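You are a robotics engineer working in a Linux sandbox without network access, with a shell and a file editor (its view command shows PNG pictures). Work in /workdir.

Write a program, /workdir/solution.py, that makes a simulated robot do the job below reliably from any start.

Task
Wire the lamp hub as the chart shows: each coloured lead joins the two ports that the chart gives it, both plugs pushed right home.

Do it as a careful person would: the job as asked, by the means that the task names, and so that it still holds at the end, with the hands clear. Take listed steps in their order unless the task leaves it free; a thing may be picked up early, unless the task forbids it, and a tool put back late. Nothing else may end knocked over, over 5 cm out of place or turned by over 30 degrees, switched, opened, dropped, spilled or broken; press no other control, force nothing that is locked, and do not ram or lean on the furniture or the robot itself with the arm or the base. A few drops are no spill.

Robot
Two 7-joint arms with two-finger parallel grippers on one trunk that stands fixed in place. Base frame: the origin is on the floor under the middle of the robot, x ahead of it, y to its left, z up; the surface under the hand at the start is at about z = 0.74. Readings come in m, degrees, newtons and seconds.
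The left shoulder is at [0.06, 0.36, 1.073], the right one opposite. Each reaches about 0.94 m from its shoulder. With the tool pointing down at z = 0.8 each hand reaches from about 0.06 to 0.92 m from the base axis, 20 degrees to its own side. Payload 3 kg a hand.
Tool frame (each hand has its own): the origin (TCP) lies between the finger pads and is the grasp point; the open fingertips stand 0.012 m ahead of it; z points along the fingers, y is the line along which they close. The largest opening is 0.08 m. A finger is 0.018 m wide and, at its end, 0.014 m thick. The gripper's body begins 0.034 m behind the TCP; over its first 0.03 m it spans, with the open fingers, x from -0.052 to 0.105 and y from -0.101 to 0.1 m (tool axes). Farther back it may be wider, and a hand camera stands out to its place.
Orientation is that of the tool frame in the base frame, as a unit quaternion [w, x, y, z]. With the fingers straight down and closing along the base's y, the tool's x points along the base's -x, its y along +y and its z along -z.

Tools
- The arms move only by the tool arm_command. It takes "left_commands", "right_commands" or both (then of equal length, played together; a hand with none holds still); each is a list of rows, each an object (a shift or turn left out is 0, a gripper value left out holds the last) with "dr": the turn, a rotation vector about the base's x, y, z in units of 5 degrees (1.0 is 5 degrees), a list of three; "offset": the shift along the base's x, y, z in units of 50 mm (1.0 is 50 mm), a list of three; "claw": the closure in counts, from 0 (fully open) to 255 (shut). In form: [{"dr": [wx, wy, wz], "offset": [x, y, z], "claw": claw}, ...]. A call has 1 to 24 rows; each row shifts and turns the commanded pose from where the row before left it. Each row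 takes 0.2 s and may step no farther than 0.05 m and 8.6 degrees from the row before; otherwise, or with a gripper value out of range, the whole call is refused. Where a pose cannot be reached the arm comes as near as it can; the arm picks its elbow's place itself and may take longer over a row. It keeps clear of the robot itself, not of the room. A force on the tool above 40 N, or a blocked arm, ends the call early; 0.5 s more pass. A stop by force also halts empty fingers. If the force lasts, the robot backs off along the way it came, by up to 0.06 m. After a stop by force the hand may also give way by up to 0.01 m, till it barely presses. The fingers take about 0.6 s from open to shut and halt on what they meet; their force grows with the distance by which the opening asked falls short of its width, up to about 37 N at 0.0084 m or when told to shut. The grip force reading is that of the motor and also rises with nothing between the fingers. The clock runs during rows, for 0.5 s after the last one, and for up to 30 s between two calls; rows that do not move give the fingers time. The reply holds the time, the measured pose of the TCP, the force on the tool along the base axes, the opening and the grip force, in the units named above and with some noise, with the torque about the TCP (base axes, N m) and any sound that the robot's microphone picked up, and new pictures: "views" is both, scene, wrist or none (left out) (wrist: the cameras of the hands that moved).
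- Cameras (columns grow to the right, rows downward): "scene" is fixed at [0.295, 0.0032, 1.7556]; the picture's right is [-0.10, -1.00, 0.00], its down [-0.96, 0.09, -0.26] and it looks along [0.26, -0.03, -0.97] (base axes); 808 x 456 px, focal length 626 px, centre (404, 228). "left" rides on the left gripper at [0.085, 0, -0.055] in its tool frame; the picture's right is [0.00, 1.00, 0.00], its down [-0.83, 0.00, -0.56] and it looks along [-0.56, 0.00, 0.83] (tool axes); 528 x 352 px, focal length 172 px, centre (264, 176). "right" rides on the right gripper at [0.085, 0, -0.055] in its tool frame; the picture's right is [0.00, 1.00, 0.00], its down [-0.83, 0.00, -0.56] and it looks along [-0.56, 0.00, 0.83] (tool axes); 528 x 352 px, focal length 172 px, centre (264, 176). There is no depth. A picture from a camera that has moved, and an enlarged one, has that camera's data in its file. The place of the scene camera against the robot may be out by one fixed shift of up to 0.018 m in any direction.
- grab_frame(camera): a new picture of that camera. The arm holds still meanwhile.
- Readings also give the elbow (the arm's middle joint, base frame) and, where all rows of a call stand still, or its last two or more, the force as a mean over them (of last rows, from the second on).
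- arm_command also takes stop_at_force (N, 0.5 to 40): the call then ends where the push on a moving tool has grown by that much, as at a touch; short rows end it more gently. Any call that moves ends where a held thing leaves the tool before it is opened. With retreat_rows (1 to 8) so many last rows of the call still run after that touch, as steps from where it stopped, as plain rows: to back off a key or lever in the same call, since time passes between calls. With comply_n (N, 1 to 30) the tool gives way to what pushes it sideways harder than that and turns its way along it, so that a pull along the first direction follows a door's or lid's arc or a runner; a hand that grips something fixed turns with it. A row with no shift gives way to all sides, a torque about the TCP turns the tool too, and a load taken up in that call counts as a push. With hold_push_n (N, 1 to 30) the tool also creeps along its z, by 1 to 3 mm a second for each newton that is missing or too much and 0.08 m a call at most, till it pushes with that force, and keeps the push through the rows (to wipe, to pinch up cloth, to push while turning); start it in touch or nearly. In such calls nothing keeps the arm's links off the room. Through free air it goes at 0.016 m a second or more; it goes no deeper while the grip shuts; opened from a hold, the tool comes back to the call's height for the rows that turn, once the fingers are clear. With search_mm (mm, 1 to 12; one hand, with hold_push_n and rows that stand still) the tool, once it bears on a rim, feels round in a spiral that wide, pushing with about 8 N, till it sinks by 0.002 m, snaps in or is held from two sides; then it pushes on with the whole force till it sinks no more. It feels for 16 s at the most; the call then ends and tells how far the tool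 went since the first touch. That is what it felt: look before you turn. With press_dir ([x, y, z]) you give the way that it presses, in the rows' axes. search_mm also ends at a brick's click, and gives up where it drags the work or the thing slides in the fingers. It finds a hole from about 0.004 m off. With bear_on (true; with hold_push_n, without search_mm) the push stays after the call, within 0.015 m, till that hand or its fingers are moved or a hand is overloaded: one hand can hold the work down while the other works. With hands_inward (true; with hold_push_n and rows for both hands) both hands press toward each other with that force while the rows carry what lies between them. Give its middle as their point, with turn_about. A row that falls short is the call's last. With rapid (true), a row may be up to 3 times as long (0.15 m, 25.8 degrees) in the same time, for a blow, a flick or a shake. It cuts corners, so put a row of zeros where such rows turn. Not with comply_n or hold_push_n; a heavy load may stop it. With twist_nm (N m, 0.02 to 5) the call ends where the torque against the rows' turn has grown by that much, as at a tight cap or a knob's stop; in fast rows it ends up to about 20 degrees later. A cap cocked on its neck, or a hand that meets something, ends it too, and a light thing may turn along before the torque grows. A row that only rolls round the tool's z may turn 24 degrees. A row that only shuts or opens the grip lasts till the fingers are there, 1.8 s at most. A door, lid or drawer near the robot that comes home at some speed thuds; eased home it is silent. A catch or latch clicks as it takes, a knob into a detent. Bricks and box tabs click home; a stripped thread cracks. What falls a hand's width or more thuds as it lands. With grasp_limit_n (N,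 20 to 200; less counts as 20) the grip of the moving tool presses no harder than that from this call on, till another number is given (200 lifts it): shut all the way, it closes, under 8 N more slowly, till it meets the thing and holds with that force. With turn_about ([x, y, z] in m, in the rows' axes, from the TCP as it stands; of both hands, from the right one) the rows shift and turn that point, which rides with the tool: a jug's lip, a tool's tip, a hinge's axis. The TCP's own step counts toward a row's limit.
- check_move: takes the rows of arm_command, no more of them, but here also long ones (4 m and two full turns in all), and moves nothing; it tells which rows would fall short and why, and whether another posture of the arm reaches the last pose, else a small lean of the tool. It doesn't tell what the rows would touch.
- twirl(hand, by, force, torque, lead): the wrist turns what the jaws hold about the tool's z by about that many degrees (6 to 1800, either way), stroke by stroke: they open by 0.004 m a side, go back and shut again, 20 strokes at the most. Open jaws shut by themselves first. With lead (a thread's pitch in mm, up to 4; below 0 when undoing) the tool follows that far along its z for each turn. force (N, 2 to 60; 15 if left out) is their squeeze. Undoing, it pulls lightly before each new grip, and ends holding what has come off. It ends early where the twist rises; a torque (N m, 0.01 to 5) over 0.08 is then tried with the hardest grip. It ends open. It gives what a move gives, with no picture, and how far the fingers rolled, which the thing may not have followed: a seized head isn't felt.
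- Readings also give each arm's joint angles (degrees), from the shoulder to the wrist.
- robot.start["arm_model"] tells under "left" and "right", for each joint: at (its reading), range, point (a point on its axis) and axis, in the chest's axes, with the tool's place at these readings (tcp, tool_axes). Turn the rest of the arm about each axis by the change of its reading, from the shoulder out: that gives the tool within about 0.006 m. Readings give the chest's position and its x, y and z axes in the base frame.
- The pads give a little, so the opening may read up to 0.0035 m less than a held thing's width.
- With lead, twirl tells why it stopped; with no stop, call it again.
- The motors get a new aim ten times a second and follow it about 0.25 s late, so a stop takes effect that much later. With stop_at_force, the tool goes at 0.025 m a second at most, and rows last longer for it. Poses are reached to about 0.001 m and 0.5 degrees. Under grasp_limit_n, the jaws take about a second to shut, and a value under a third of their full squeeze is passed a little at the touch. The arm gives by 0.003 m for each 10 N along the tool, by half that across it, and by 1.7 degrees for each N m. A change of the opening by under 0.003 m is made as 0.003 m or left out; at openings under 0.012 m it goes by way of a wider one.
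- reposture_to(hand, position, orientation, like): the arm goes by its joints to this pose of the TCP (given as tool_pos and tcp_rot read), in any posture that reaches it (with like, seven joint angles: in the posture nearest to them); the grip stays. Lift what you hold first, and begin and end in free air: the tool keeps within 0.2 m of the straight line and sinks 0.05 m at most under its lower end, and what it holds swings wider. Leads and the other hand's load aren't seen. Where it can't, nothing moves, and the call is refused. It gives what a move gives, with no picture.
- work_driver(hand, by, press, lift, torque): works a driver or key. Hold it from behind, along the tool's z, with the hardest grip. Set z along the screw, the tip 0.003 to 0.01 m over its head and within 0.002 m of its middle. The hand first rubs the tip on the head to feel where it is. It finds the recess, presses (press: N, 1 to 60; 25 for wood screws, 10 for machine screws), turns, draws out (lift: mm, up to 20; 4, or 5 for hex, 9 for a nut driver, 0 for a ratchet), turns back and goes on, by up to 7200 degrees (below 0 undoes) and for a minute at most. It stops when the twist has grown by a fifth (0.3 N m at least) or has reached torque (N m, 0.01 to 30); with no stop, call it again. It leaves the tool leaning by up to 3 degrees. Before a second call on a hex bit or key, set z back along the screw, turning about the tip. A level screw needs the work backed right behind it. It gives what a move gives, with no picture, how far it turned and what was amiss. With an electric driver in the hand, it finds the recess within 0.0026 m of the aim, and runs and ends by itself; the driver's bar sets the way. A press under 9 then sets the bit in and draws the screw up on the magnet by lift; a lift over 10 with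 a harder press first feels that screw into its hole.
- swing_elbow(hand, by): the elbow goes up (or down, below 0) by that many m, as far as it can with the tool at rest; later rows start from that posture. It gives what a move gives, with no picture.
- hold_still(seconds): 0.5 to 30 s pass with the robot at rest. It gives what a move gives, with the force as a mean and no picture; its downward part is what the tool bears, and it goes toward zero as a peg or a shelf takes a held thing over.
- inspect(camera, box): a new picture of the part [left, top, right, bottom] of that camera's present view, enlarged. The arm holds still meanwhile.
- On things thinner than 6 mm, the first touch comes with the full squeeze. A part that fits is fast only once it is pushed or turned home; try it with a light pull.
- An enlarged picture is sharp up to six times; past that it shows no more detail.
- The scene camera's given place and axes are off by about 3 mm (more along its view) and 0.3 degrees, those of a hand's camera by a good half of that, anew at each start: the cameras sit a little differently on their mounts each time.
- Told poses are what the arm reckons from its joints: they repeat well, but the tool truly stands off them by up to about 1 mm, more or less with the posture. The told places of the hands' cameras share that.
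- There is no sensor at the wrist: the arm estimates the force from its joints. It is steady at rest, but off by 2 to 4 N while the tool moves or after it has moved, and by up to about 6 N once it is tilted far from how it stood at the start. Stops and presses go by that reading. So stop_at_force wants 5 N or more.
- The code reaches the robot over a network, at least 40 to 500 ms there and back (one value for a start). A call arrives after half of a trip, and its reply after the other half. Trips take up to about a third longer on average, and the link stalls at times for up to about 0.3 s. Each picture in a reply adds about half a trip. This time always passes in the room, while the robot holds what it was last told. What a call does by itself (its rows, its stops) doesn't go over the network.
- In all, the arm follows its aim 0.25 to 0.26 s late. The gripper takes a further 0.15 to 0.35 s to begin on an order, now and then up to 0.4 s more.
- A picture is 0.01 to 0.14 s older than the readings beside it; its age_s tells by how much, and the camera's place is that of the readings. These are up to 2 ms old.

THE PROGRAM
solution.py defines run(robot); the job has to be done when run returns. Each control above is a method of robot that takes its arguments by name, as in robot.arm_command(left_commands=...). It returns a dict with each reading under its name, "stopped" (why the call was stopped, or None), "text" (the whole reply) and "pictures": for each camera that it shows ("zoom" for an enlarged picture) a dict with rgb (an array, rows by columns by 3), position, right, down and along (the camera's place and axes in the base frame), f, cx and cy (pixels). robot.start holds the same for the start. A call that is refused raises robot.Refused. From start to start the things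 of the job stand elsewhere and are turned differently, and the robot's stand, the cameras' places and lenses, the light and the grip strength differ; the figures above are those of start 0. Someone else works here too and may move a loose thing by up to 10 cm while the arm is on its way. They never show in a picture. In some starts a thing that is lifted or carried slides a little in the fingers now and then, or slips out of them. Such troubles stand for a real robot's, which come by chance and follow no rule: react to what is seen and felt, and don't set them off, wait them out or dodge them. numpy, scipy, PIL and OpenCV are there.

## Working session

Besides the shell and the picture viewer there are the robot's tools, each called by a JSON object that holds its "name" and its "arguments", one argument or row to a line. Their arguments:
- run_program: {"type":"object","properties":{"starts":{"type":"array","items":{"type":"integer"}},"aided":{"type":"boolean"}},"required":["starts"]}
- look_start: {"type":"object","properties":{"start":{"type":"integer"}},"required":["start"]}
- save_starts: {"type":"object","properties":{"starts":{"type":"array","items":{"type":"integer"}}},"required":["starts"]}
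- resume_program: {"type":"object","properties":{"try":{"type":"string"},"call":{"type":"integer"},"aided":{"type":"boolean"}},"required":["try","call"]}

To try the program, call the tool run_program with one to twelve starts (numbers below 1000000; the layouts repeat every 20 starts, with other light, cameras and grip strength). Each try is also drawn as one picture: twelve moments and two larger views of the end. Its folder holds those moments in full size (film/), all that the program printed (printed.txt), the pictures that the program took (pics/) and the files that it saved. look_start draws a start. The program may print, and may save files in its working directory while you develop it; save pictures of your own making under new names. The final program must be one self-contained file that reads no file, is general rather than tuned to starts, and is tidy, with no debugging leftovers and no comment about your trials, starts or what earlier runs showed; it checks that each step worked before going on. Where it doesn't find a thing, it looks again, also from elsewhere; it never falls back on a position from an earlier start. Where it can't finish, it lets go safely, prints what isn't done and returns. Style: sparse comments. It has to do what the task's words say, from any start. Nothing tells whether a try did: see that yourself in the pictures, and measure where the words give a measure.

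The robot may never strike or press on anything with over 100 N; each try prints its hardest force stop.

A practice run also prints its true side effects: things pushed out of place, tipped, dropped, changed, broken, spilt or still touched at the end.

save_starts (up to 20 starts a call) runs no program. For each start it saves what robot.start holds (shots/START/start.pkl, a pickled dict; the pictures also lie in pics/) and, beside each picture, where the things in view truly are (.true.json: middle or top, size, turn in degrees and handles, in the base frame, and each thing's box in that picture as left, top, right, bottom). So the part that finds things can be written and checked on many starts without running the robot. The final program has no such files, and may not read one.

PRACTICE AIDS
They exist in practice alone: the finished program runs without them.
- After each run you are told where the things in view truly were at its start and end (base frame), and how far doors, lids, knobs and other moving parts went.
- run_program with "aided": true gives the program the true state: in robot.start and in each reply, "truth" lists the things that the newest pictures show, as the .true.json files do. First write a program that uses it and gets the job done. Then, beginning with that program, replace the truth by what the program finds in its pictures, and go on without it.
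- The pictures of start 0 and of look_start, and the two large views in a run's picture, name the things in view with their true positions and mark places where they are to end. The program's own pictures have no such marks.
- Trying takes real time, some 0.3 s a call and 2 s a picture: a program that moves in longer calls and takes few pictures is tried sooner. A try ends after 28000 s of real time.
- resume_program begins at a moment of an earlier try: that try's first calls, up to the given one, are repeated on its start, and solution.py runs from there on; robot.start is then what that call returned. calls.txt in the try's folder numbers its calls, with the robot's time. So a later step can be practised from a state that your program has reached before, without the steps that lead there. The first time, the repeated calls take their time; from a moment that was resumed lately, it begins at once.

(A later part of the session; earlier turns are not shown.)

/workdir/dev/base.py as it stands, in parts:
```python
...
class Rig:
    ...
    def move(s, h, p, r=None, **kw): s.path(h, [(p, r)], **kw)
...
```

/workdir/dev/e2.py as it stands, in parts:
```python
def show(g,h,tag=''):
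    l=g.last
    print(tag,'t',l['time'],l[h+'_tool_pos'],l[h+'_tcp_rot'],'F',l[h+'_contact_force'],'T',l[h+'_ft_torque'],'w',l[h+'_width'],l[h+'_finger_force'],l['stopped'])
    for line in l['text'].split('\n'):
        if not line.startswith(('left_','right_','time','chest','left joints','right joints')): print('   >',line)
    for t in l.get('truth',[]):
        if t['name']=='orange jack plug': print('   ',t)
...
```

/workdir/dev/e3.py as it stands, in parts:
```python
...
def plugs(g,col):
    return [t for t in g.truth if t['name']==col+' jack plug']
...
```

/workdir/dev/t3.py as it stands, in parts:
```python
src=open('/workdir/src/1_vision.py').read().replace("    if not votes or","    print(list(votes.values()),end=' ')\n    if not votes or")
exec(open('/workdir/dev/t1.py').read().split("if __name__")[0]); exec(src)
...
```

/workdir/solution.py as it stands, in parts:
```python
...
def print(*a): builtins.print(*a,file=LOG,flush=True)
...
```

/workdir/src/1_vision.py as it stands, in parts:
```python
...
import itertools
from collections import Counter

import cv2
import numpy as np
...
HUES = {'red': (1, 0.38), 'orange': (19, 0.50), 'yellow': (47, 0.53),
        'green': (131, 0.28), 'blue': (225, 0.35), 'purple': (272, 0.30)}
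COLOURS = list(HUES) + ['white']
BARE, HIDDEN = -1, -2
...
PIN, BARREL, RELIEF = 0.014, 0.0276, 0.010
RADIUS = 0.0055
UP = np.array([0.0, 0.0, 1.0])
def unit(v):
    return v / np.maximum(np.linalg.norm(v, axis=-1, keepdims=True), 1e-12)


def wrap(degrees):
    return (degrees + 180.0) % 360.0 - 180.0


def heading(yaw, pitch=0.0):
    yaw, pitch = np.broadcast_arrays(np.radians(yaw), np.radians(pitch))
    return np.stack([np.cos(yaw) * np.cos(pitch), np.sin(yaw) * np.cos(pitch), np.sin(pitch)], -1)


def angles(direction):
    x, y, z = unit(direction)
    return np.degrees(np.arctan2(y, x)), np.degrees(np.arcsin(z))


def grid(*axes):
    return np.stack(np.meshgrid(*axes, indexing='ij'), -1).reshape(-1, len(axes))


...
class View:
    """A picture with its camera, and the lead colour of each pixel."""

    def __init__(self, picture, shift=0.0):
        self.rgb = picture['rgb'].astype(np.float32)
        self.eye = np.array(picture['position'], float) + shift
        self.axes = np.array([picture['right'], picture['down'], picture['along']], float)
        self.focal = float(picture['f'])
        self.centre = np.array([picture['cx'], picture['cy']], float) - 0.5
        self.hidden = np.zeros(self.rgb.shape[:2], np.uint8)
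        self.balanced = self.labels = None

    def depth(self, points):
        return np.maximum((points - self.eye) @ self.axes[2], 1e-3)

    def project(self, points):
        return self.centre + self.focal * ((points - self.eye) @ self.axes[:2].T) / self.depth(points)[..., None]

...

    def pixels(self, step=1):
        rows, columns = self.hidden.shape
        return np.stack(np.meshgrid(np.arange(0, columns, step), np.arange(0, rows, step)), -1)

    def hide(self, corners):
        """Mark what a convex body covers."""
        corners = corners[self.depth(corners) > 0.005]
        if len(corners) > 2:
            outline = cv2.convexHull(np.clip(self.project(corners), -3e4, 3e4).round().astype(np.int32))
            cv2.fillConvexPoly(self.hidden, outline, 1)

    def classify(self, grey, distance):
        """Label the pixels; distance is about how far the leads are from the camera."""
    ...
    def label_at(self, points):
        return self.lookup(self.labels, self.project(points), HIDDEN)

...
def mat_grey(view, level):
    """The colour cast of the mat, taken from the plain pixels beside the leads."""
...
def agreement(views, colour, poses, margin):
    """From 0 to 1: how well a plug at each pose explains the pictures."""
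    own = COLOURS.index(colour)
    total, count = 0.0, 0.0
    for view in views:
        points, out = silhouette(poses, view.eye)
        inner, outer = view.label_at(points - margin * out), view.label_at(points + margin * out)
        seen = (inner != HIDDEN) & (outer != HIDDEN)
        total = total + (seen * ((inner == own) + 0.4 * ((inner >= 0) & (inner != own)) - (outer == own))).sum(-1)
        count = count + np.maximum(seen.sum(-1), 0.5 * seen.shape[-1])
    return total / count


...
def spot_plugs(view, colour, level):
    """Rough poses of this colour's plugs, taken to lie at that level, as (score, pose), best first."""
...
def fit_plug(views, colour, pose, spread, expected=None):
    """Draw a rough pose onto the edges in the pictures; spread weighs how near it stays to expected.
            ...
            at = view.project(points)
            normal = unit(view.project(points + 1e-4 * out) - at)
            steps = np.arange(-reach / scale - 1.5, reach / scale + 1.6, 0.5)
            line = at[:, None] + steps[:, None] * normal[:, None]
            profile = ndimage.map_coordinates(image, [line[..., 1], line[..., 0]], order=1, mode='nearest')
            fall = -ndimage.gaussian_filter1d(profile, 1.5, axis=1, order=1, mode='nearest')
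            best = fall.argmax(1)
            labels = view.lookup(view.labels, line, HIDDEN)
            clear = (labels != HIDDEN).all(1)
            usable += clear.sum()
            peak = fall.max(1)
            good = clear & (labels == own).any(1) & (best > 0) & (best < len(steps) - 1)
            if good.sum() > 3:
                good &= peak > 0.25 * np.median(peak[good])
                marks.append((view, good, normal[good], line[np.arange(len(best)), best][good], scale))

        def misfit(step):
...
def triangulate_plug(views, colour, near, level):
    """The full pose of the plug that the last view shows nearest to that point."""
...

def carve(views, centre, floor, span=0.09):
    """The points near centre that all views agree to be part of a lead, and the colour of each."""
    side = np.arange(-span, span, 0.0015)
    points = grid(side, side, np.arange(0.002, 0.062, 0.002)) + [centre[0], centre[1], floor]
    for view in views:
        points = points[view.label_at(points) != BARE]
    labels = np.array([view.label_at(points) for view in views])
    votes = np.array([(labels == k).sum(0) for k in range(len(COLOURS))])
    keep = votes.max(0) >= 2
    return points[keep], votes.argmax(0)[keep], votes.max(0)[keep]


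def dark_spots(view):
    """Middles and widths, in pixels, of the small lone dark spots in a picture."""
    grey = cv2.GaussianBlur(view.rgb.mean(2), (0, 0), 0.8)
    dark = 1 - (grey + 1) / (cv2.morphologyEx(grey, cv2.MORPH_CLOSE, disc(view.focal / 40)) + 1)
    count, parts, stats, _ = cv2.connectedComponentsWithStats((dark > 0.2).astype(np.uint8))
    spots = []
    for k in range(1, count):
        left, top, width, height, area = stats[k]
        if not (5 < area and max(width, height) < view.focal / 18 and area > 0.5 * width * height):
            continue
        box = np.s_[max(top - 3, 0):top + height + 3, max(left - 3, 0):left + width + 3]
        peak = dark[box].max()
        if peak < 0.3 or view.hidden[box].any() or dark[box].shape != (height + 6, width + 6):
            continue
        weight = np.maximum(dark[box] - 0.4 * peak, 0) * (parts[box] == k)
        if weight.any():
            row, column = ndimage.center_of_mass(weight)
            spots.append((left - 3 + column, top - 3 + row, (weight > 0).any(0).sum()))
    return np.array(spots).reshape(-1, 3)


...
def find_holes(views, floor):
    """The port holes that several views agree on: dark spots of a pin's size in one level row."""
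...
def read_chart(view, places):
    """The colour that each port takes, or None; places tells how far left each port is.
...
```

View /workdir/v/a.png

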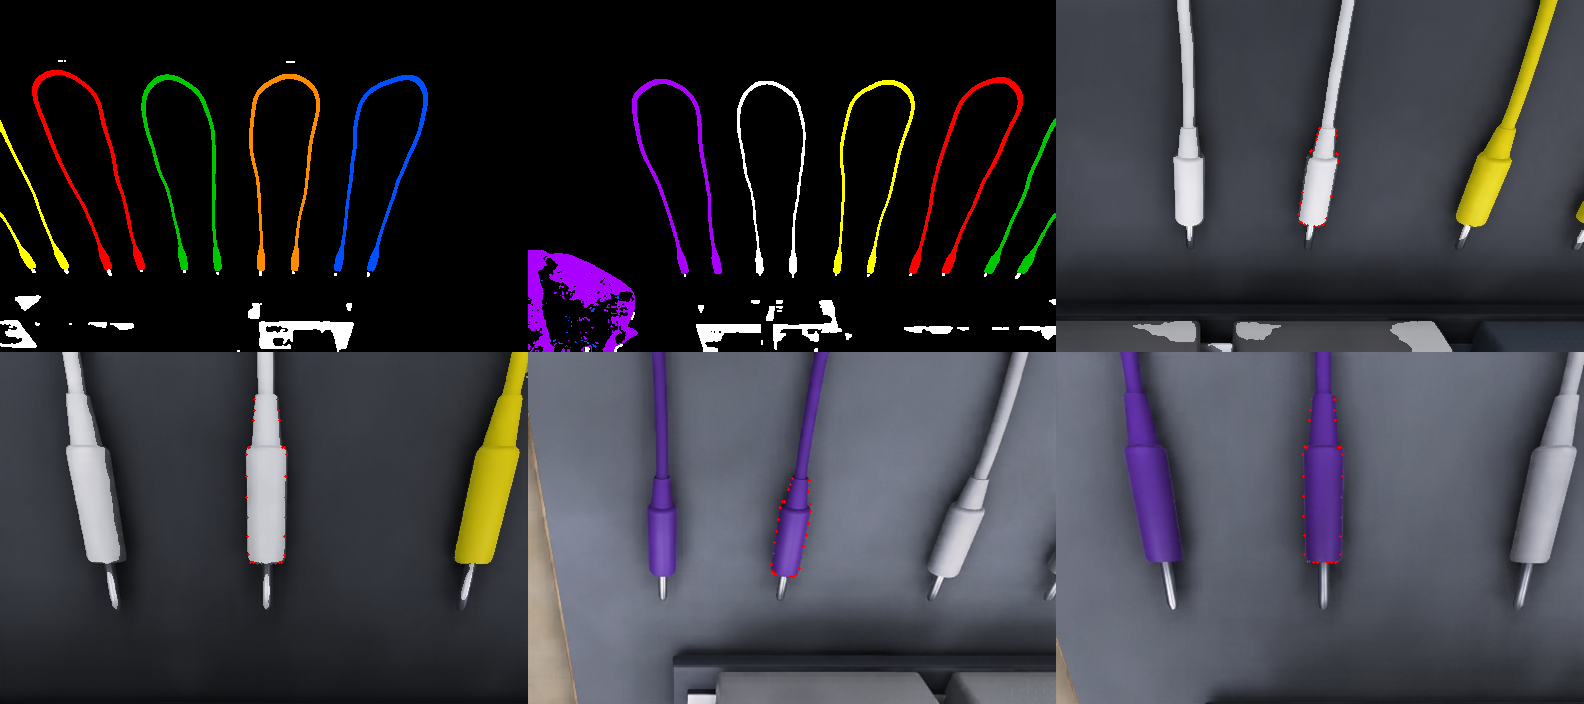

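```bash
cd /workdir
python - <<'E'
s=open('src/1_vision.py').read()
a=s.index('def carve('); b=s.index('def dark_spots(')
s=s[:a]+'''def carve(views, centre, floor, span=0.08):
    """The leads near centre as points with a colour each; the last view is the one from overhead."""
    side, heights = np.arange(-span, span, 0.0015), np.arange(-0.002, 0.062, 0.002)
    points = (grid(side, side, heights) + [centre[0], centre[1], floor]).reshape(-1, len(heights), 3)
    labels = np.array([view.label_at(points) for view in views])
    votes = (labels == labels[-1]).sum(0) * (labels != BARE).all(0) * (labels[-1] >= 0)
    best = (votes == votes.max(1, keepdims=True)) & (votes >= 2)
    middle = (best.cumsum(1) >= best.sum(1, keepdims=True) / 2).argmax(1)
    columns = np.flatnonzero(best.any(1))
    return points[columns, middle[columns]], labels[-1][columns, middle[columns]]


def follow_cord(plug, points):
    """Places along the cord behind a plug, each with the direction toward the plug."""
    ahead = heading(plug[3], plug[4])
    place, path = plug[:3] - (BARREL / 2 + RELIEF) * ahead, []
    for _ in range(9):
        guess = place - 0.006 * ahead
        near = points[np.linalg.norm((points - guess) * [1, 1, 0.3], axis=1) < 0.0045]
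        if len(near) >= 6:
            guess = guess + (near.mean(0) - guess) * [1, 1, 0.5]
            ahead = unit(ahead + unit(place - guess))
            path.append((guess, ahead))
        place = guess
    return path


'''+s[b:]
s=s.replace("""        self.balanced = self.labels = None
""","""        self.balanced = self.labels = None
        self.shows = lambda points: True
""")
s=s.replace("seen = (inner != HIDDEN) & (outer != HIDDEN)","seen = (inner != HIDDEN) & (outer != HIDDEN) & view.shows(points)")
s=s.replace("clear = (labels != HIDDEN).all(1)","clear = (labels != HIDDEN).all(1) & view.shows(points)")
s=s.replace("count = count + np.maximum(seen.sum(-1), 0.5 * seen.shape[-1])","count = count + np.maximum(seen.sum(-1), 0.4 * seen.shape[-1])")
s=s.replace("""    def __init__(self, picture, shift=0.0):""","""    def __init__(self, picture):""").replace("np.array(picture['position'], float) + shift","np.array(picture['position'], float)")
a=s.index('    def pixels(self'); b=s.index('    def hide(self')
s=s[:a]+s[b:]
s=s.replace("from collections import Counter\n","from collections import Counter\nfrom dataclasses import dataclass\n")
open('src/1_vision.py','w').write(s)
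E
cat > src/2_arms.py <<'E'


# The hand. BODY holds the lowest corners of its housing, in the tool frame.
TIP, FINGER_WIDTH, FINGER_THICKNESS, WIDEST = 0.012, 0.018, 0.014, 0.08
BODY = np.array([[x, y, -0.034] for x in (-0.021, 0.021) for y in (-0.095, 0.095)]
                + [[0.0, y, -0.034] for y in (-0.102, 0.102)] + [[-0.052, y, -0.043] for y in (-0.012, 0.012)])


class Setback(Exception):
    """A step did not work out."""


def hand_turn(yaw=0.0, pitch=0.0):
    """Fingers down with the camera behind them; pitch swings the fingers forward."""
    return Rotation.from_euler('yz', [180.0 - pitch, yaw], degrees=True)


class Arm:
    """One arm, with the pose that it was last told and what has been learnt about its camera."""

    def __init__(self, robot, side):
        self.robot, self.side, self.sign = robot, side, 1 if side == 'left' else -1
        self.shoulder = np.array([0.06, 0.36 * self.sign, 0.0])
        self.reply, self.sounds = robot.start, ''
        self.aim, self.turn = self.position, self.rotation
        self.camera = View(robot.start['pictures'][side])
        self.mount = self.to_tool(self.camera.eye), self.rotation.inv().apply(self.camera.axes)
        self.grey = np.ones(3)
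        self.ports = None
        self.floor = None
        self.seen_floor = None
        self.seen_middle = None

    @property
    def position(self):
        return np.array(self.reply[self.side + '_tool_pos'], float)

    @property
    def rotation(self):
        return Rotation.from_quat(np.roll(self.reply[self.side + '_tcp_rot'], -1))

    @property
    def force(self):
        return np.array(self.reply[self.side + '_contact_force'], float)

    @property
    def width(self):
        return float(self.reply[self.side + '_width'])

    def to_tool(self, points):
        return (points - self.position) @ self.rotation.as_matrix()

    def to_base(self, points):
        return self.position + points @ self.rotation.as_matrix().T

    def strain(self, points):
        """Zero where the downward hand works with ease, rising toward the ends of its reach."""
        radius = np.linalg.norm((points - self.shoulder)[..., :2], axis=-1)
        cost = np.maximum(0.42 - radius, 0) / 0.04 + np.maximum(radius - 0.76, 0) / 0.015
        return np.where((radius > 0.28) & (radius < 0.81), cost, np.inf)

    def yaw_range(self, point):
        bearing = angles(point * [1, 1, 0] - self.shoulder)[0]
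        return (bearing - 140, bearing + 105) if self.sign > 0 else (bearing - 105, bearing + 140)

    def within_reach(self, point):
        out = (point - self.shoulder) * [1, 1, 0]
        return point - unit(out) * max(np.linalg.norm(out) - 0.79, 0.0)

    def send(self, rows, **options):
        for first in range(0, len(rows), 24):
            self.reply = self.robot.arm_command(**{self.side + '_commands': rows[first:first + 24]}, **options)
            self.sounds += ' '.join(line for line in self.reply['text'].splitlines() if 'heard' in line)
            log_move(self, options)  #D
            if self.reply['stopped']:
                self.aim, self.turn = self.position, self.rotation
                return False
        return True

    def go(self, *stops, turn=None, step=0.04, opening=None, **options):
        """Move through the stops, turning on the way to the last. False if the call was cut short."""
        rows, start, turn = [], self.aim, self.turn if turn is None else turn
        for k, stop in enumerate(stops):
            spin = (turn * self.turn.inv()).as_rotvec(degrees=True) * (k == len(stops) - 1)
            count = int(max(np.linalg.norm(stop - start) / step, np.linalg.norm(spin) / 7.0)) + 1
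            rows += [{'offset': ((stop - start) / count / 0.05).tolist(), 'dr': (spin / count / 5).tolist()}] * count
            start = stop
        if opening is not None:
            rows[0] = {**rows[0], 'claw': round(255 * (1 - opening / WIDEST))}
        self.aim, self.turn = start, turn
        return self.send(rows, **options)

    def reach(self, *stops, turn=None, **options):
        """Like go, but see that the hand gets there."""
        turn = self.turn if turn is None else turn
        for path in (stops, stops[-1:]):
            if not self.go(*path, turn=turn, **options):
                raise Setback(f'the {self.side} hand was stopped: {self.reply["stopped"]}')
            if np.linalg.norm(self.position - self.aim) < 0.004 and (self.rotation * turn.inv()).magnitude() < 0.05:
                return
            self.aim, self.turn = self.position, self.rotation
        raise Setback(f'the {self.side} hand fell short')

    def grip(self, opening):
        self.send([{'claw': round(255 * (1 - opening / WIDEST))}])

    def look(self, points):
        """A picture enlarged on these points."""
        self.camera.eye, self.camera.axes = self.to_base(self.mount[0]), self.rotation.apply(self.mount[1])
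        pixels, size = self.camera.project(points), np.array(self.camera.hidden.shape[::-1])
        low, high = np.clip(pixels.min(0), 0, size - 40), np.clip(pixels.max(0), 40, size)
        box = [int(v) for v in np.r_[low, np.maximum(high, low + 40)]]
        return View(self.robot.inspect(camera=self.side, box=box)['pictures']['zoom'])

    def hide_fingers(self, view):
        for sign in (-1, 1):
            across = sign * (self.width / 2 + np.array([-0.001, FINGER_THICKNESS + 0.002]))
            view.hide(self.to_base(np.r_[grid([-0.01, 0.01], across, [TIP + 0.001, -0.01]),
                                         grid([-0.015, 0.015], [across[0], sign * 0.07], [-0.034])]))


class Hub:
    """The row of ports. A place on the board is u to the left of its middle and d in front of it."""

    def __init__(self, ports):
        self.origin = ports.mean(0) * [1, 1, 0]
        self.left = unit((ports[0] - ports[-1]) * [1, 1, 0])
        self.into = np.cross(self.left, UP)
        self.yaw = angles(self.into)[0]
        self.ports, self.places = ports, self.u(ports)

    def u(self, points):
        return (points - self.origin) @ self.left

    def d(self, points):
        return (self.origin - points) @ self.into

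    def point(self, u, d, z):
        return self.points([u], [d], [z])[0]

    def points(self, us, ds, zs):
        return self.origin + grid(us, ds, zs) @ np.array([self.left, -self.into, UP])


@dataclass
class Grasp:
    """A way to take a lead's end; firm means by the barrel, so that it can be pushed in."""
    position: np.ndarray
    yaw: float
    pitch: float
    opening: float
    firm: bool


@dataclass
class Load:
    """A plug in the hand: its barrel's middle and its direction, in the tool frame."""
    colour: str
    middle: np.ndarray
    axis: np.ndarray
    firm: bool

    def pose(self, arm):
        return np.r_[arm.to_base(self.middle), angles(arm.rotation.apply(self.axis))]

    def hand_pose(self, middle, yaw):
        """Where the hand has to be for the plug to lie level there."""
        twist, tilt = angles(hand_turn().apply(self.axis))
        turn = hand_turn(yaw - twist, -tilt if self.firm else 0.0)
        return middle - turn.apply(self.middle), turn
E
cat > src/3_plan.py <<'E'


BOX_HEIGHT = 0.067
LONGEST_SPAN = 0.33


def wiring_order(hub, takes, plugs):
    """The leads in the order in which those already wired cover the rest least."""
    ports = {colour: hub.places[[c == colour for c in takes]] for colour in plugs}
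    cover = Counter()
    for over, under in itertools.permutations(plugs, 2):
        lying = sorted((hub.u(pose[:3]) for pose in plugs[under]), reverse=True)
        for u, goal in zip(lying, ports[under]):
            inside = np.clip(1 + min(ports[over][0] - u, u - ports[over][1]) / 0.03, 0, 1)
            cover[over, under] += inside * (0.1 + abs(goal - u))
    return min(itertools.permutations(plugs), key=lambda order: sum(map(cover.get, itertools.combinations(order, 2),
                                                                        itertools.repeat(0))))


def free_spots(hub, views, floor, ignored=None):
    """The clearest place to lay a plug in each strip of the board, and a cost for each."""
    us, ds = np.arange(hub.places[-1] - 0.1, hub.places[0] + 0.1, 0.002), np.arange(0.07, 0.25, 0.002)
    points = hub.points(us, ds, [floor + 0.003]).reshape(len(us), len(ds), 3)
    labels = np.array([view.label_at(points) for view in views])
    taken = ((labels >= 0) & (labels != ignored)).any(0) | (labels == HIDDEN).all(0)
    clearance = ndimage.distance_transform_edt(~taken) * 0.002
    cost = (np.maximum(0.03 - clearance, 0) / 0.012) ** 2 + (np.maximum(ds - 0.13, 0) / 0.07) ** 2
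    cost[:, (ds < 0.12) | (ds > 0.22)] = np.inf
    strips = [np.s_[first:first + 15] for first in range(20, len(us) - 34, 15)]
    best = [np.unravel_index(cost[strip].argmin(), cost[strip].shape) for strip in strips]
    return (np.array([points[strip][at] for strip, at in zip(strips, best)]),
            np.array([cost[strip][at] for strip, at in zip(strips, best)]))


def rank_moves(hub, arms, ends, goals, loose, spots, spot_costs):
    """Every next move for one lead as (cost, end, arm, target), cheapest first.

    End 0 is the left one. A target is a free spot, or None for that end's port. The ends are walked
    along the board in turn, never past each other and never so far apart that the cord pulls."""
    nodes = [np.r_[[end], spots, [goal]] for end, goal in zip(ends, goals)]
    strain = [np.array([arm.strain(points) for arm in arms]) for points in nodes]
    steps = [1 + cost[:, :, None] + cost[:, None, :] + np.r_[np.inf, spot_costs, 0] for cost in strain]
    for step, free in zip(steps, loose):
        step[:, -1] = np.inf
        step[:, 0] += 0 if free else np.inf

    span = np.linalg.norm((nodes[0][:, None] - nodes[1])[..., :2], axis=-1)
    passed = hub.u(nodes[0])[:, None] - hub.u(nodes[1]) < 0.035
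    pulls = []
    for moved, (spans, crossed) in enumerate([(span, passed), (span.T, passed.T)]):
        lying = np.r_[[loose[1 - moved]], [True] * len(spots), [False]]
        weight = lying * np.where(hub.d(nodes[1 - moved]) < 0.1, 1.5, 0.7)
        pulls.append(weight * (np.maximum(spans - 0.15, 0) / 0.15) ** 2 + 5.0 * (crossed & lying)
                     + 20.0 * (spans < 0.035) + np.maximum(spans - LONGEST_SPAN, 0) / 0.005)

    rest = np.full(span.shape, np.inf)
    rest[-1 if loose[0] else 0, -1 if loose[1] else 0] = 0
    for _ in range(10):
        rest = np.minimum(rest, (steps[0].min(0)[:, :, None] + (pulls[0] + rest)[None]).min(1))
        rest = np.minimum(rest, (steps[1].min(0)[:, :, None] + (pulls[1] + rest.T)[None]).min(1).T)
    moves = [(steps[end][k, 0, j] + pulls[end][j, 0] + (rest.T if end else rest)[j, 0], end, arm, target)
             for end in (0, 1) for k, arm in enumerate(arms) for j, target in enumerate([*spots, None], 1)]
    return sorted((move for move in moves if np.isfinite(move[0])), key=lambda move: move[0])


def clears_boxes(hub, position, turn, floor):
    corners = position + turn.apply(BODY)
    low = corners[:, 2] < floor + BOX_HEIGHT + 0.003
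    return hub.d(position) > 0.03 and (hub.d(corners[low]) > 0.004).all()


def choose_grasp(hub, arm, plug, points, own, failed):
    """The grasp that keeps the fingers clearest of the other leads, seen as points; own marks this lead's.

    The fingers come down shut to just above the plug and open there, so a cord that hangs higher
    than that is only pushed aside."""
    axis, cord = heading(plug[3], plug[4]), follow_cord(plug, points[own])
    spine = np.array([plug[:3] + s * axis for s in np.arange(-BARREL / 2 - RELIEF, BARREL / 2, 0.002)]
                     + [place for place, _ in cord])
    tip = plug[:3] + (BARREL + PIN) / 2 * axis
    mine = own & (np.linalg.norm((points[:, None] - spine)[..., :2], axis=-1).min(1) < RADIUS + 0.0025)
    points = points[~mine & (np.linalg.norm((points - tip)[:, :2], axis=1) > PIN / 2 - 0.001)]

    holds = [(plug[:3] + s * axis, plug[3], RADIUS, cost)
             for s, cost in ((-0.002, 0), (0.001, 1), (-0.005, 0.5), (-0.008, 2), (-0.011, 6))]
    holds += [(place, angles(ahead)[0], 0.002, 25 + k) for k, (place, ahead) in enumerate(cord) if k > 0]
    gaps = [0.005] if arm.seen_middle is None else [0.005, 0.0025]
    best, lowest = None, np.inf
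    for (centre, yaw, radius, base), twist, flip, lean in itertools.product(
            holds, (0, 8, -8, 15, -15, 22, -22, 35, -35), (0, 180), (0, 15)):
        barrel = radius == RADIUS
        firm = barrel and not flip and abs(twist) < 25
        pitch = lean + (np.clip(plug[4], 0, 15) if firm else 0)
        yaw = wrap(yaw + twist + flip)
        turn = hand_turn(yaw, pitch)
        height = max(centre[2] - arm.seen_floor - 0.007, 0.0007 + FINGER_WIDTH / 2 * np.sin(np.radians(pitch)))
        fingers = turn.apply(UP)
        position = centre + fingers * ((height - centre[2] + arm.seen_floor) / fingers[2] - TIP)
        position[2] += arm.floor - arm.seen_floor
        base += 6 * (twist / 22) ** 2 + lean / 5 + 25 * (barrel and not firm) + 3 * bool(flip)
        base += sum(20 for other in failed if np.linalg.norm(other - position) < 0.005)
        low, high = arm.yaw_range(position)
        if base > lowest or not low < yaw < high or not clears_boxes(hub, position, turn, arm.floor):
            continue

        offsets = points[points[:, 2] > arm.seen_floor + height - 0.004] - centre
        along, across = offsets @ heading(yaw), offsets @ heading(yaw + 90)
        hanging = (offsets[:, 2] > radius + 0.008) & (hub.d(offsets + centre) > BARREL + RELIEF)
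        half = (radius + FINGER_WIDTH / 2 * np.sin(np.radians(abs(twist)))) / np.cos(np.radians(twist))
        for left, right in itertools.product(gaps, repeat=2):
            shift, opening = (left - right) / 2, 2 * half + left + right
            sweep = np.where(hanging, FINGER_THICKNESS, opening / 2 + FINGER_THICKNESS)
            inside = np.minimum(FINGER_WIDTH / 2 - np.abs(along), sweep - np.abs(across - shift))
            cost = base + (np.clip(inside / 0.004 + 0.7, 0, 1) ** 2).sum() + (0.01 - left - right) / 0.002
            if cost < lowest:
                best, lowest = Grasp(position + shift * heading(yaw + 90), yaw, pitch, opening, firm), cost
    log('grasp', best, 'cost %.1f' % lowest, 'cord', len(cord), 'd %.3f' % hub.d(plug[:3]))  #D
    if best is None:
        raise Setback('there is no room to take a plug')
    return best
E
```

```text
(no output)
```

```bash
cd /workdir; cat > src/4_job.py <<'E'


class Job:
    def __init__(self, robot):
        self.robot = robot
        self.arms = [Arm(robot, side) for side in ('left', 'right')]
        self.floor = 0.75
        self.hub, self.takes = None, None
        self.home = set()
        self.setbacks = Counter()
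        self.failed_grasps, self.false_plugs = [], []

    def travel(self, arm, position, turn=hand_turn(), opening=None):
        """Move the empty hand through free air, rising first if it is low."""
        clear = self.floor + 0.095
        if arm.aim[2] < clear - 0.005:
            arm.go(np.r_[arm.aim[:2], clear])
        arm.reach(position, turn=turn, opening=opening)

    def park(self, arm):
        spot = np.array([0.42, 0.55 * arm.sign, self.floor + 0.25])
        if np.linalg.norm(arm.aim - spot) > 0.01:
            self.travel(arm, spot)

    def take_turn(self, arm):
        for other in self.arms:
            if other is not arm:
                self.park(other)

    def view(self, arm, points, plugs_hidden=False):
        """A labelled picture of the board around these points."""
        hub, view = self.hub, arm.look(points)
        arm.hide_fingers(view)
        view.hide(hub.points(hub.places[[0, -1]] + [0.04, -0.04], [0.009, -0.06], self.floor + np.array([0, BOX_HEIGHT])))
        for port in self.home if plugs_hidden else ():
            view.hide(hub.ports[port] + grid([-BARREL - 0.004, 0], [-0.008, 0.008], [-0.007, 0.007]))
        return view.classify(arm.grey, view.depth(points.mean(0)))

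    # Getting to know the board

    def find_board(self):
        """Guess the row of ports from the row of plugs that lies before it."""
        for x in (0.45, 0.56, 0.38):
            plugs = []
            for arm in self.arms:
                self.travel(arm, np.array([x, 0.2 * arm.sign, self.floor + 0.27]), opening=0.0)
            for arm in self.arms:
                view = arm.look(arm.position * [1, 1, 0] + grid([-0.1, 0.28], [-0.3, 0.3], [self.floor]))
                grey = mat_grey(view, self.floor)
                if grey is None:
                    break
                arm.grey = grey
                view.classify(grey, 0.36)
                plugs += [pose for colour in HUES for score, pose in spot_plugs(view, colour, self.floor + RADIUS)
                          if score > 0.85 and abs(wrap(pose[3])) < 25]
            else:
                plugs = np.array(plugs).reshape(-1, 5)
                log('board plugs', len(plugs))  #D
                if len(plugs) >= 8:
                    x = np.median(plugs[:, 0])
                    y = plugs[np.abs(plugs[:, 0] - x) < 0.03, 1]
                    return Hub(np.array([[x + 0.06, y.max(), 0.0], [x + 0.06, y.min(), 0.0]]))
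        raise Setback('the leads were not found')

    def scan_ports(self, arm, rough, shift):
        self.take_turn(arm)
        views = []
        for k, u in enumerate(arm.sign * (np.linspace(0.3, -0.02, 5) + shift)):
            d, z = (0.06, 0.15) if k % 2 else (0.0, 0.13)
            self.travel(arm, arm.within_reach(rough.point(u, d, self.floor + z)))
            views.append(arm.look(rough.points([u - 0.14, u + 0.14], [-0.02, 0.07], [self.floor + 0.03])))
            arm.hide_fingers(views[-1])
        return find_holes(views, self.floor)

    def find_ports(self):
        """Each arm keeps the ports as its own camera sees them, so that the camera's error cancels."""
        rough = self.find_board()
        seen = [np.zeros((0, 3)) for _ in self.arms]
        for shift in (0.0, 0.04, -0.04):
            seen = [merged(holes, self.scan_ports(arm, rough, shift)) for arm, holes in zip(self.arms, seen)]
            ports = merged(*seen)
            gaps = [np.linalg.norm(ports[:, None] - holes, axis=-1) for holes in seen]
            known = [gap.min(1, initial=1.0) < 0.012 for gap in gaps]
            log('holes', [len(h) for h in seen], len(ports))  #D
            if len(ports) == 2 * len(COLOURS) and (known[0] & known[1]).any():
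                break
        else:
            raise Setback('the ports were not all found')
        left, right = [holes[gap.argmin(1)] for holes, gap in zip(seen, gaps)]
        apart = (left - right)[known[0] & known[1]].mean(0)
        self.arms[0].ports = np.where(known[0][:, None], left, right + apart)
        self.arms[1].ports = np.where(known[1][:, None], right, left - apart)
        self.hub = Hub((self.arms[0].ports + self.arms[1].ports) / 2)
        log('hub', self.hub.origin, self.hub.yaw, 'apart', apart, self.hub.places)  #D

    def find_wiring(self):
        hub = self.hub
        for (d, height, pitch), arm in itertools.product(((0.05, 0.25, 42), (0.09, 0.3, 35), (0.04, 0.2, 50)),
                                                         self.arms[::-1]):
            self.take_turn(arm)
            self.travel(arm, hub.point(0.0, d, self.floor + height), hand_turn(hub.yaw, pitch))
            view = arm.look(arm.to_base(grid([0.085, -0.02], [-0.13, 0.13], [0.1])))
            self.takes = read_chart(view.classify(arm.grey, 0.3), hub.places)
            log('chart', self.takes)  #D
            if self.takes:
                return
        raise Setback('the chart could not be read')

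    def feel_floor(self, arm, spots, costs):
        """Touch a bare place on the board with shut fingers."""
        self.take_turn(arm)
        for spot in spots[np.argsort(costs + arm.strain(spots) + 3 * np.abs(self.hub.u(spots) - 0.12 * arm.sign))[:3]]:
            self.travel(arm, np.r_[spot[:2], self.floor + 0.095], opening=0.0)
            arm.go(np.r_[spot[:2], self.floor + TIP + 0.02])
            touched = not arm.go(np.r_[spot[:2], self.floor + TIP - 0.015], step=0.002, stop_at_force=6)
            level = arm.position[2] - TIP
            log('floor', arm.side, spot, touched, level)  #D
            arm.go(arm.aim + 0.03 * UP)
            if touched and level < self.floor + 0.015:
                arm.floor, arm.seen_floor = level, level + 0.004
                return
        raise Setback('the board was not felt')

    def overview(self, attempt=0):
        """Both halves of the board from above, from other places at each attempt."""
        u, d, height = ((0.2, 0.18, 0.25), (0.17, 0.08, 0.22), (0.27, 0.14, 0.2))[attempt % 3]
        for arm in sorted(self.arms, key=lambda arm: arm.aim[2]):
            self.travel(arm, self.hub.point(u * arm.sign, d, self.floor + height))
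        return [self.view(arm, self.hub.points([u * arm.sign - 0.27, u * arm.sign + 0.27], [0.0, 0.32], [self.floor]), True)
                for arm in self.arms]

    def open_ports(self, colour):
        return [port for port, wanted in enumerate(self.takes) if wanted == colour and port not in self.home]

    def loose_plugs(self, views, colour):
        """The likeliest poses of this lead's unplugged ends, from left to right."""
        found = []
        for view in views:
            for score, pose in spot_plugs(view, colour, self.floor + RADIUS):
                beside = abs(self.hub.u(pose[:3])) > self.hub.places[0] + 0.11
                doubt = sum(c == colour and np.linalg.norm(p - pose[:3]) < 0.012 for c, p in self.false_plugs)
                if 0.012 < self.hub.d(pose[:3]) < 0.36:
                    found.append((score - 0.15 * beside - 0.15 * doubt - 0.1 * view.depth(pose[:3]), pose))
        plugs = []
        for score, pose in sorted(found, key=lambda item: -item[0]):
            if score > 0.5 and all(np.linalg.norm(pose[:2] - other[:2]) > 0.016 for other in plugs):
                plugs.append(pose)
        log('loose', colour, [(round(s, 2), round(self.hub.u(p[:3]) * 1e3), round(self.hub.d(p[:3]) * 1e3), round(p[3])) for s, p in sorted(found, key=lambda item: -item[0])[:5]])  #D
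        return sorted(plugs[:len(self.open_ports(colour))], key=lambda pose: -pose[1])

    # Handling a plug

    def study(self, arm, colour, rough):
        """Look at a plug from three sides. Returns its pose and the leads around it."""
        hub, views = self.hub, []
        centre = rough[:3] - 0.015 * heading(rough[3])
        for aside, ahead in ((0.045, 0.015), (-0.045, 0.015), (0.0, 0.085)):
            station = hub.point(hub.u(centre) + aside, max(hub.d(centre) - ahead, -0.04), self.floor + 0.095)
            self.travel(arm, arm.within_reach(station), opening=0.0)
            views.append(self.view(arm, centre + grid([-0.06, 0.06], [-0.07, 0.07], [0.0])))
        plug = triangulate_plug(views, colour, rough, self.floor + RADIUS)
        log('study', colour, 'rough', rough, 'fit', plug)  #D
        if plug is None:
            self.false_plugs.append((colour, rough[:3]))
            raise Setback(f'no {colour} plug was seen from close by')
        arm.seen_floor = np.clip(plug[2] - RADIUS, arm.floor - 0.004, arm.seen_floor)
        return plug, carve(views, centre, self.floor)

    def pick(self, arm, colour, rough):
        plug, (points, labels) = self.study(arm, colour, rough)
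        grasp = choose_grasp(self.hub, arm, plug, points, labels == COLOURS.index(colour), self.failed_grasps)
        self.failed_grasps.append(grasp.position)
        turn = hand_turn(grasp.yaw, grasp.pitch)
        self.travel(arm, np.r_[grasp.position[:2], self.floor + 0.095], turn)
        arm.reach(grasp.position + 0.05 * UP, stop_at_force=10)

        view = self.view(arm, plug[:3] + grid([-0.045, 0.045], [-0.045, 0.045], [0.0]))
        now, share = fit_plug([view], colour, plug, [0.004, 0.004, 0.0002, 5, 1])
        log('last look', (now - plug) * [1e3, 1e3, 1e3, 1, 1], 'share %.2f' % share)  #D
        if share < 0.35 or abs(now[3] - plug[3]) > 6:
            self.failed_grasps.pop()
            raise Setback(f'the {colour} plug has moved')
        position = grasp.position + (now - plug)[:3] - turn.apply([0.0, arm.seen_middle or 0.0, 0.0])
        position[:2] += (arm.aim - arm.position)[:2]

        arm.reach(position + 0.03 * UP, position + 0.016 * UP, stop_at_force=7)
        arm.grip(grasp.opening)
        if not arm.go(position, step=0.003, stop_at_force=7):
            if arm.position[2] > position[2] + 0.003:
                raise Setback(f'the fingers met something beside the {colour} plug')
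            arm.go(arm.aim + 0.0004 * UP)
        load = Load(colour, arm.to_tool(now[:3]), arm.rotation.inv().apply(heading(now[3], now[4])), grasp.firm)
        arm.grip(0.0)
        log('gripped', arm.width, load)  #D
        if arm.width < 0.001:
            raise Setback(f'the fingers shut beside the {colour} plug')
        load.firm &= 0.0085 < arm.width < 0.0112
        if load.firm:
            load.middle[1], load.axis = arm.seen_middle or 0.0, unit(load.axis * [1, 0, 1])
            self.failed_grasps.pop()
        return load

    def carry(self, arm, load, position, turn):
        """Lift the plug backward, out from under any cord, and bring it over that position."""
        hub, high = self.hub, self.floor + 0.1
        held = arm.width
        back = arm.aim - 0.03 * unit(arm.rotation.apply(load.axis) * [1, 1, 0])
        above = hub.point(hub.u(back), max(hub.d(back), 0.09), high)
        beyond = hub.point(hub.u(position), max(hub.d(position), 0.09), high)
        for stops, spin in (([arm.aim + 0.008 * UP, above], arm.turn), ([beyond], turn), ([position], turn)):
            arrived = arm.go(*stops, turn=spin, stop_at_force=12)
            if arm.width < 0.5 * held:
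                raise Setback(f'the {load.colour} plug slipped out of the fingers')
            if not arrived:
                raise Setback(f'the {load.colour} lead is caught')

    def lay_down(self, arm, load, spot, yaw):
        """Lay the plug on the board tail first, so that its cord lies straight."""
        position, turn = load.hand_pose(spot, yaw)
        yaw += np.clip(angles(turn.apply([-1, 0, 0]))[0], *arm.yaw_range(spot)) - angles(turn.apply([-1, 0, 0]))[0]
        position, turn = load.hand_pose(spot, yaw)
        position[2] = arm.floor + TIP + 0.003
        self.carry(arm, load, position + 0.02 * heading(yaw) + 0.04 * UP, turn)
        arm.go(position + 0.008 * UP, position, step=0.003, stop_at_force=7)
        self.let_go(arm)

    def let_go(self, arm):
        arm.grip(max(0.02, arm.width + 0.008))
        arm.go(arm.aim + 0.02 * UP, np.r_[arm.aim[:2], max(self.floor + 0.095, arm.aim[2] + 0.02)], step=0.02)

    def check_load(self, arm, load):
        """Measure how the plug now sits in the fingers."""
        expected = load.pose(arm)
        view = arm.look(expected[:3] + grid([-0.035, 0.035], [-0.02, 0.02], [0.0])).classify(arm.grey, 0.1)

        def beside_pads(points):
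            x, y, _ = np.moveaxis(arm.to_tool(points), -1, 0)
            return (x > FINGER_WIDTH / 2 + 0.0005) | (np.abs(y - load.middle[1]) < 0.0035)
        view.shows = beside_pads
        side = 0.002 if arm.seen_middle is None else 0.0005
        pose, share = fit_plug([view], load.colour, expected, [0.001, side, 0.0005, 1.0, 1.5])
        moved = expected + grid(np.arange(-0.012, 0.0121, 0.001), [pose[1] - expected[1]],
                                np.arange(-0.006, 0.0081, 0.001), [0.0], np.arange(-30, 31, 5.0))
        scores = agreement([view], load.colour, moved, 0.001) + agreement([view], load.colour, moved, 0.0005)
        other, other_share = fit_plug([view], load.colour, moved[scores.argmax()], [0.004, side, 0.003, 1.0, 10])
        log('in hand', (pose - expected) * [1e3, 1e3, 1e3, 1, 1], '%.2f %.2f' % (share, agreement([view], load.colour, pose, 0.0007)), (other - expected) * [1e3, 1e3, 1e3, 1, 1], '%.2f %.2f' % (other_share, agreement([view], load.colour, other, 0.0007)))  #D
        keep('held', view=view.picture, expected=expected, position=arm.position, rotation=arm.rotation.as_quat(), grey=arm.grey, colour=load.colour, middle=load.middle)  #D
        if other_share > share + 0.2:
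            pose, share = other, other_share
        if share > 0.5:
            load.middle, load.axis = arm.to_tool(pose[:3]), arm.rotation.inv().apply(heading(pose[3], pose[4]))
            arm.seen_middle = load.middle[1]
        return share > 0.5

    def gap(self, arm, load, port):
        return (arm.ports[port] - arm.to_base(load.middle + BARREL / 2 * load.axis)) @ self.hub.into

    def push_home(self, arm, load, port):
        """Push on in small steps until the plug snaps in or goes no farther."""
        into = self.hub.into
        for _ in range(14):
            if 'snap' in arm.sounds or -arm.force @ into > 33 or not arm.go(arm.aim + 0.0012 * into):
                break
            log('  push gap %.1f force %.1f' % (1e3 * self.gap(arm, load, port), -arm.force @ into), arm.sounds)  #D
        arm.go(arm.aim + ((arm.position - arm.aim) @ into - 0.0003) * into)
        self.let_go(arm)

    def plug_in(self, arm, load, port):
        into = self.hub.into
        ready = arm.ports[port] - (BARREL / 2 + PIN + 0.01) * into
        position, turn = load.hand_pose(ready, self.hub.yaw)
        self.carry(arm, load, position + 0.025 * UP - 0.01 * into, turn)
        for attempt in range(3):
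            arm.reach(position, turn=turn, stop_at_force=12)
            self.check_load(arm, load)
            if arm.width < 0.005:
                raise Setback(f'the {load.colour} plug slipped out of the fingers')
            position, turn = load.hand_pose(ready, self.hub.yaw)
            arm.reach(position, turn=turn, stop_at_force=12)
            tip = arm.to_base(load.middle + (BARREL / 2 + PIN) * load.axis)
            mouth = arm.aim + arm.ports[port] - tip
            arm.sounds = ''
            arm.go(mouth - 0.005 * into, mouth + (PIN - 0.003) * into, step=0.003, stop_at_force=8)
            log('entered gap %.1f force' % (1e3 * self.gap(arm, load, port)), arm.force, arm.sounds)  #D
            if attempt and self.gap(arm, load, port) > PIN - 0.004:
                arm.send([{}] * 6, hold_push_n=10, search_mm=4, press_dir=into.tolist())
                arm.aim, arm.turn = arm.position, arm.rotation
                log('searched gap %.1f force' % (1e3 * self.gap(arm, load, port)), arm.force, arm.sounds)  #D
            if self.gap(arm, load, port) < PIN - 0.004:
                return self.push_home(arm, load, port)
            arm.go(arm.aim - 0.008 * into)
        raise Setback(f'the {load.colour} plug did not find its port')

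    def seated_pose(self, arm, port):
        """The pose of the right plug in this port, or None if there is none."""
        hub, colour = self.hub, self.takes[port]
        self.travel(arm, arm.within_reach(hub.point(hub.places[port], -0.03, self.floor + 0.1)))
        view = arm.look(arm.ports[port] + grid([-0.06, 0.01], [-0.03, 0.03], [0.0])).classify(arm.grey, 0.13)
        view.shows = lambda points: colour != 'white' or hub.d(points) > 0.012
        poses = np.array([np.r_[arm.ports[port] - (BARREL / 2 + gap) * hub.into, hub.yaw, 0.0]
                          for gap in np.arange(-0.002, PIN, 0.0005)])
        scores = agreement([view], colour, poses, 0.001) + agreement([view], colour, poses, 0.0005)
        pose, share = fit_plug([view], colour, poses[scores.argmax()], [0.003, 0.0007, 0.0002, 2, 1])
        log('seated', port, colour, 'gap %.2f' % (1e3 * ((arm.ports[port] - pose[:3]) @ hub.into - BARREL / 2)), 'score %.2f share %.2f' % (scores.max(), share))  #D
        return pose if scores.max() > 0.7 and share > 0.4 else None

    def check_port(self, arm, port):
        """See whether the plug is right home; push it again if it stands proud."""
        self.home.discard(port)
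        for attempt in range(3):
            pose = self.seated_pose(arm, port)
            if pose is None:
                return
            if (arm.ports[port] - pose[:3]) @ self.hub.into < BARREL / 2 + 0.0015:
                return self.home.add(port)
            if attempt < 2:
                turn = hand_turn(self.hub.yaw)
                position = pose[:3] - 0.003 * self.hub.into + (TIP - 0.007 + arm.floor - arm.seen_floor) * UP
                position -= turn.apply([0.0, arm.seen_middle or 0.0, 0.0])
                self.travel(arm, position + 0.06 * UP, turn, opening=0.02)
                arm.reach(position, stop_at_force=7)
                load = Load(self.takes[port], arm.to_tool(pose[:3]), turn.inv().apply(self.hub.into), True)
                arm.grip(0.0)
                arm.sounds = ''
                self.push_home(arm, load, port)

    def recover(self):
        """Put down whatever a hand holds and lift it clear."""
        for arm in self.arms:
            if arm.aim[2] < self.floor + 0.14 and 0.001 < arm.width < 0.016 and arm.reply[arm.side + '_finger_force'] > 5:
                clear = arm.aim - max(0.11 - self.hub.d(arm.aim), 0) * self.hub.into
                arm.go(clear, stop_at_force=10)
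                arm.go(np.r_[arm.aim[:2], arm.floor + TIP + 0.004], step=0.01, stop_at_force=7)
                self.let_go(arm)
            elif arm.aim[2] < self.floor + 0.09:
                self.let_go(arm)

    # The job

    def advance(self, colour):
        """Make one move toward wiring this lead."""
        hub, ports = self.hub, [port for port, wanted in enumerate(self.takes) if wanted == colour]
        views = self.overview(self.setbacks[colour])
        plugs = self.loose_plugs(views, colour)
        if len(plugs) < len(self.open_ports(colour)):
            raise Setback(f'a {colour} plug was not found')
        loose = [port not in self.home for port in ports]
        poses = [plugs.pop(0) if free else hub.ports[port] for port, free in zip(ports, loose)]
        goals = hub.ports[ports] - BARREL / 2 * hub.into
        spots = free_spots(hub, views, self.floor, COLOURS.index(colour))
        moves = rank_moves(hub, self.arms, [pose[:3] for pose in poses], goals, loose, *spots)
        if not moves:
            raise Setback(f'the {colour} lead is out of reach')
        cost, end, arm, target = min(moves, key=lambda m: m[0] + 0.7 * self.setbacks[colour, m[1], m[2].side])
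        log('MOVE', colour, 'end', end, arm.side, 'port %d' % ports[end] if target is None else (round(hub.u(target) * 1e3), round(hub.d(target) * 1e3)), 'cost %.1f' % cost)  #D

        self.setbacks[colour, end, arm.side] += 1
        self.take_turn(arm)
        load = self.pick(arm, colour, poses[end])
        if target is None and load.firm:
            self.plug_in(arm, load, ports[end])
            self.check_port(arm, ports[end])
            if ports[end] not in self.home:
                raise Setback(f'the {colour} plug did not stay in its port')
        else:
            if target is None:
                target = next(m[3] for m in moves if m[1] == end and m[2] is arm and m[3] is not None)
            apart = hub.u(target) - hub.u(poses[1 - end][:3])
            self.lay_down(arm, load, target, hub.yaw + np.clip(110 * (apart - np.clip(apart, -0.05, 0.05)), -30, 30))
        self.setbacks[colour, end, arm.side] -= 1

    def wire(self, colour):
        for _ in range(14):
            if not self.open_ports(colour):
                return
            try:
                self.advance(colour)
            except Setback as setback:
                print(setback)
                log('SETBACK', setback)  #D
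                self.setbacks[colour] += 1
                self.recover()

    def check_all(self):
        for arm in self.arms:
            self.take_turn(arm)
            for port in range(len(self.takes)):
                if (self.hub.ports[port, 1] >= 0) == (arm.sign > 0):
                    self.check_port(arm, port)

    def work(self):
        self.find_ports()
        self.find_wiring()
        views = self.overview()
        spots = free_spots(self.hub, views, self.floor)
        for arm in self.arms:
            self.feel_floor(arm, *spots)
        self.floor = np.mean([arm.floor for arm in self.arms])
        order = wiring_order(self.hub, self.takes, {colour: self.loose_plugs(views, colour) for colour in COLOURS})
        log('order', order)  #D
        for _ in range(3):
            for colour in order:
                self.wire(colour)
            self.check_all()
            if len(self.home) == len(self.takes):
                break


def run(robot):
    robot = Spy(robot)  #D
    job = Job(robot)
    try:
        job.work()
    except (Setback, robot.Refused) as trouble:
        print(trouble)
        log('TROUBLE', trouble)  #D
        job.recover()
    for arm in job.arms:
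        job.park(arm)
    undone = [colour for colour in COLOURS if not job.takes or job.open_ports(colour)]
    print('Not wired: ' + ', '.join(undone) if undone else 'All leads are wired as the chart shows.')
    log('END', undone)  #D
E
python - <<'E'
s=open('/workdir/src/1_vision.py').read()
s+='''

def merged(holes, more):
    """Both lists of holes as one, from left to right."""
    fresh = np.linalg.norm(more[:, None] - holes, axis=-1).min(1, initial=1.0) > 0.012
    holes = np.r_[holes, more[fresh]]
    return holes[np.argsort(-holes[:, 1])]
'''
s=s.replace("""        self.rgb = picture['rgb'].astype(np.float32)
""","""        self.picture = picture  #D
        self.rgb = picture['rgb'].astype(np.float32)
""")
open('/workdir/src/1_vision.py','w').write(s)
E
cat > dev/dbg.py <<'E'


import pickle, traceback
np.set_printoptions(precision=4, suppress=True, linewidth=200)
LOG = open('log.txt', 'w')
STATE = {'n': 0, 't': 0.0}


def log(*a):
    print('[%d %.0f]' % (STATE['n'], STATE['t']), *[str(x).replace('np.float64', '').replace('array', '') for x in a], file=LOG, flush=True)


def keep(tag, **data):
    pickle.dump(data, open('k%04d_%s.pkl' % (STATE['n'], tag), 'wb'))


def log_move(arm, options):
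    extra = [l[:260] for l in arm.reply['text'].split('\n') if l and not l.startswith(('left_', 'right_', 'time', 'chest'))]
    if extra or arm.reply['stopped']:
        log('   >', arm.side, options, 'at', arm.position, 'F', arm.force, 'w', arm.width, 'STOP' if arm.reply['stopped'] else '', extra)


class Spy:
    def __init__(self, robot):
        self._r, self.start, self.Refused = robot, robot.start, robot.Refused

    def __getattr__(self, name):
        def call(**kw):
            reply = getattr(self._r, name)(**kw)
            STATE['n'] += 1
            STATE['t'] = reply.get('time', STATE['t'])
            return reply
        return call


_run = run


def run(robot):
    try:
        _run(robot)
    except Exception:
        log('CRASH', traceback.format_exc())
        raise
E
cat > dev/build.sh <<'E'
#!/bin/bash
cd /workdir
if [ "$1" = dbg ]; then cat src/*.py dev/dbg.py $2 > solution.py; else cat src/*.py | grep -v '#D$' > solution.py; fi
python -m py_compile solution.py && wc -l solution.py
E
chmod +x dev/build.sh; dev/build.sh dbg; python -m pyflakes solution.py 2>&1 | head
```

```text
1165 solution.py
python3.13: No module named pyflakes
```

```bash
cd /workdir; sed -i 's/grid(\[0.085, -0.02\], \[-0.13, 0.13\], \[0.1\])/grid([0.085, -0.07], [-0.115, 0.115], [0.1])/' src/4_job.py; dev/build.sh dbg
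```

```text
1165 solution.py
```

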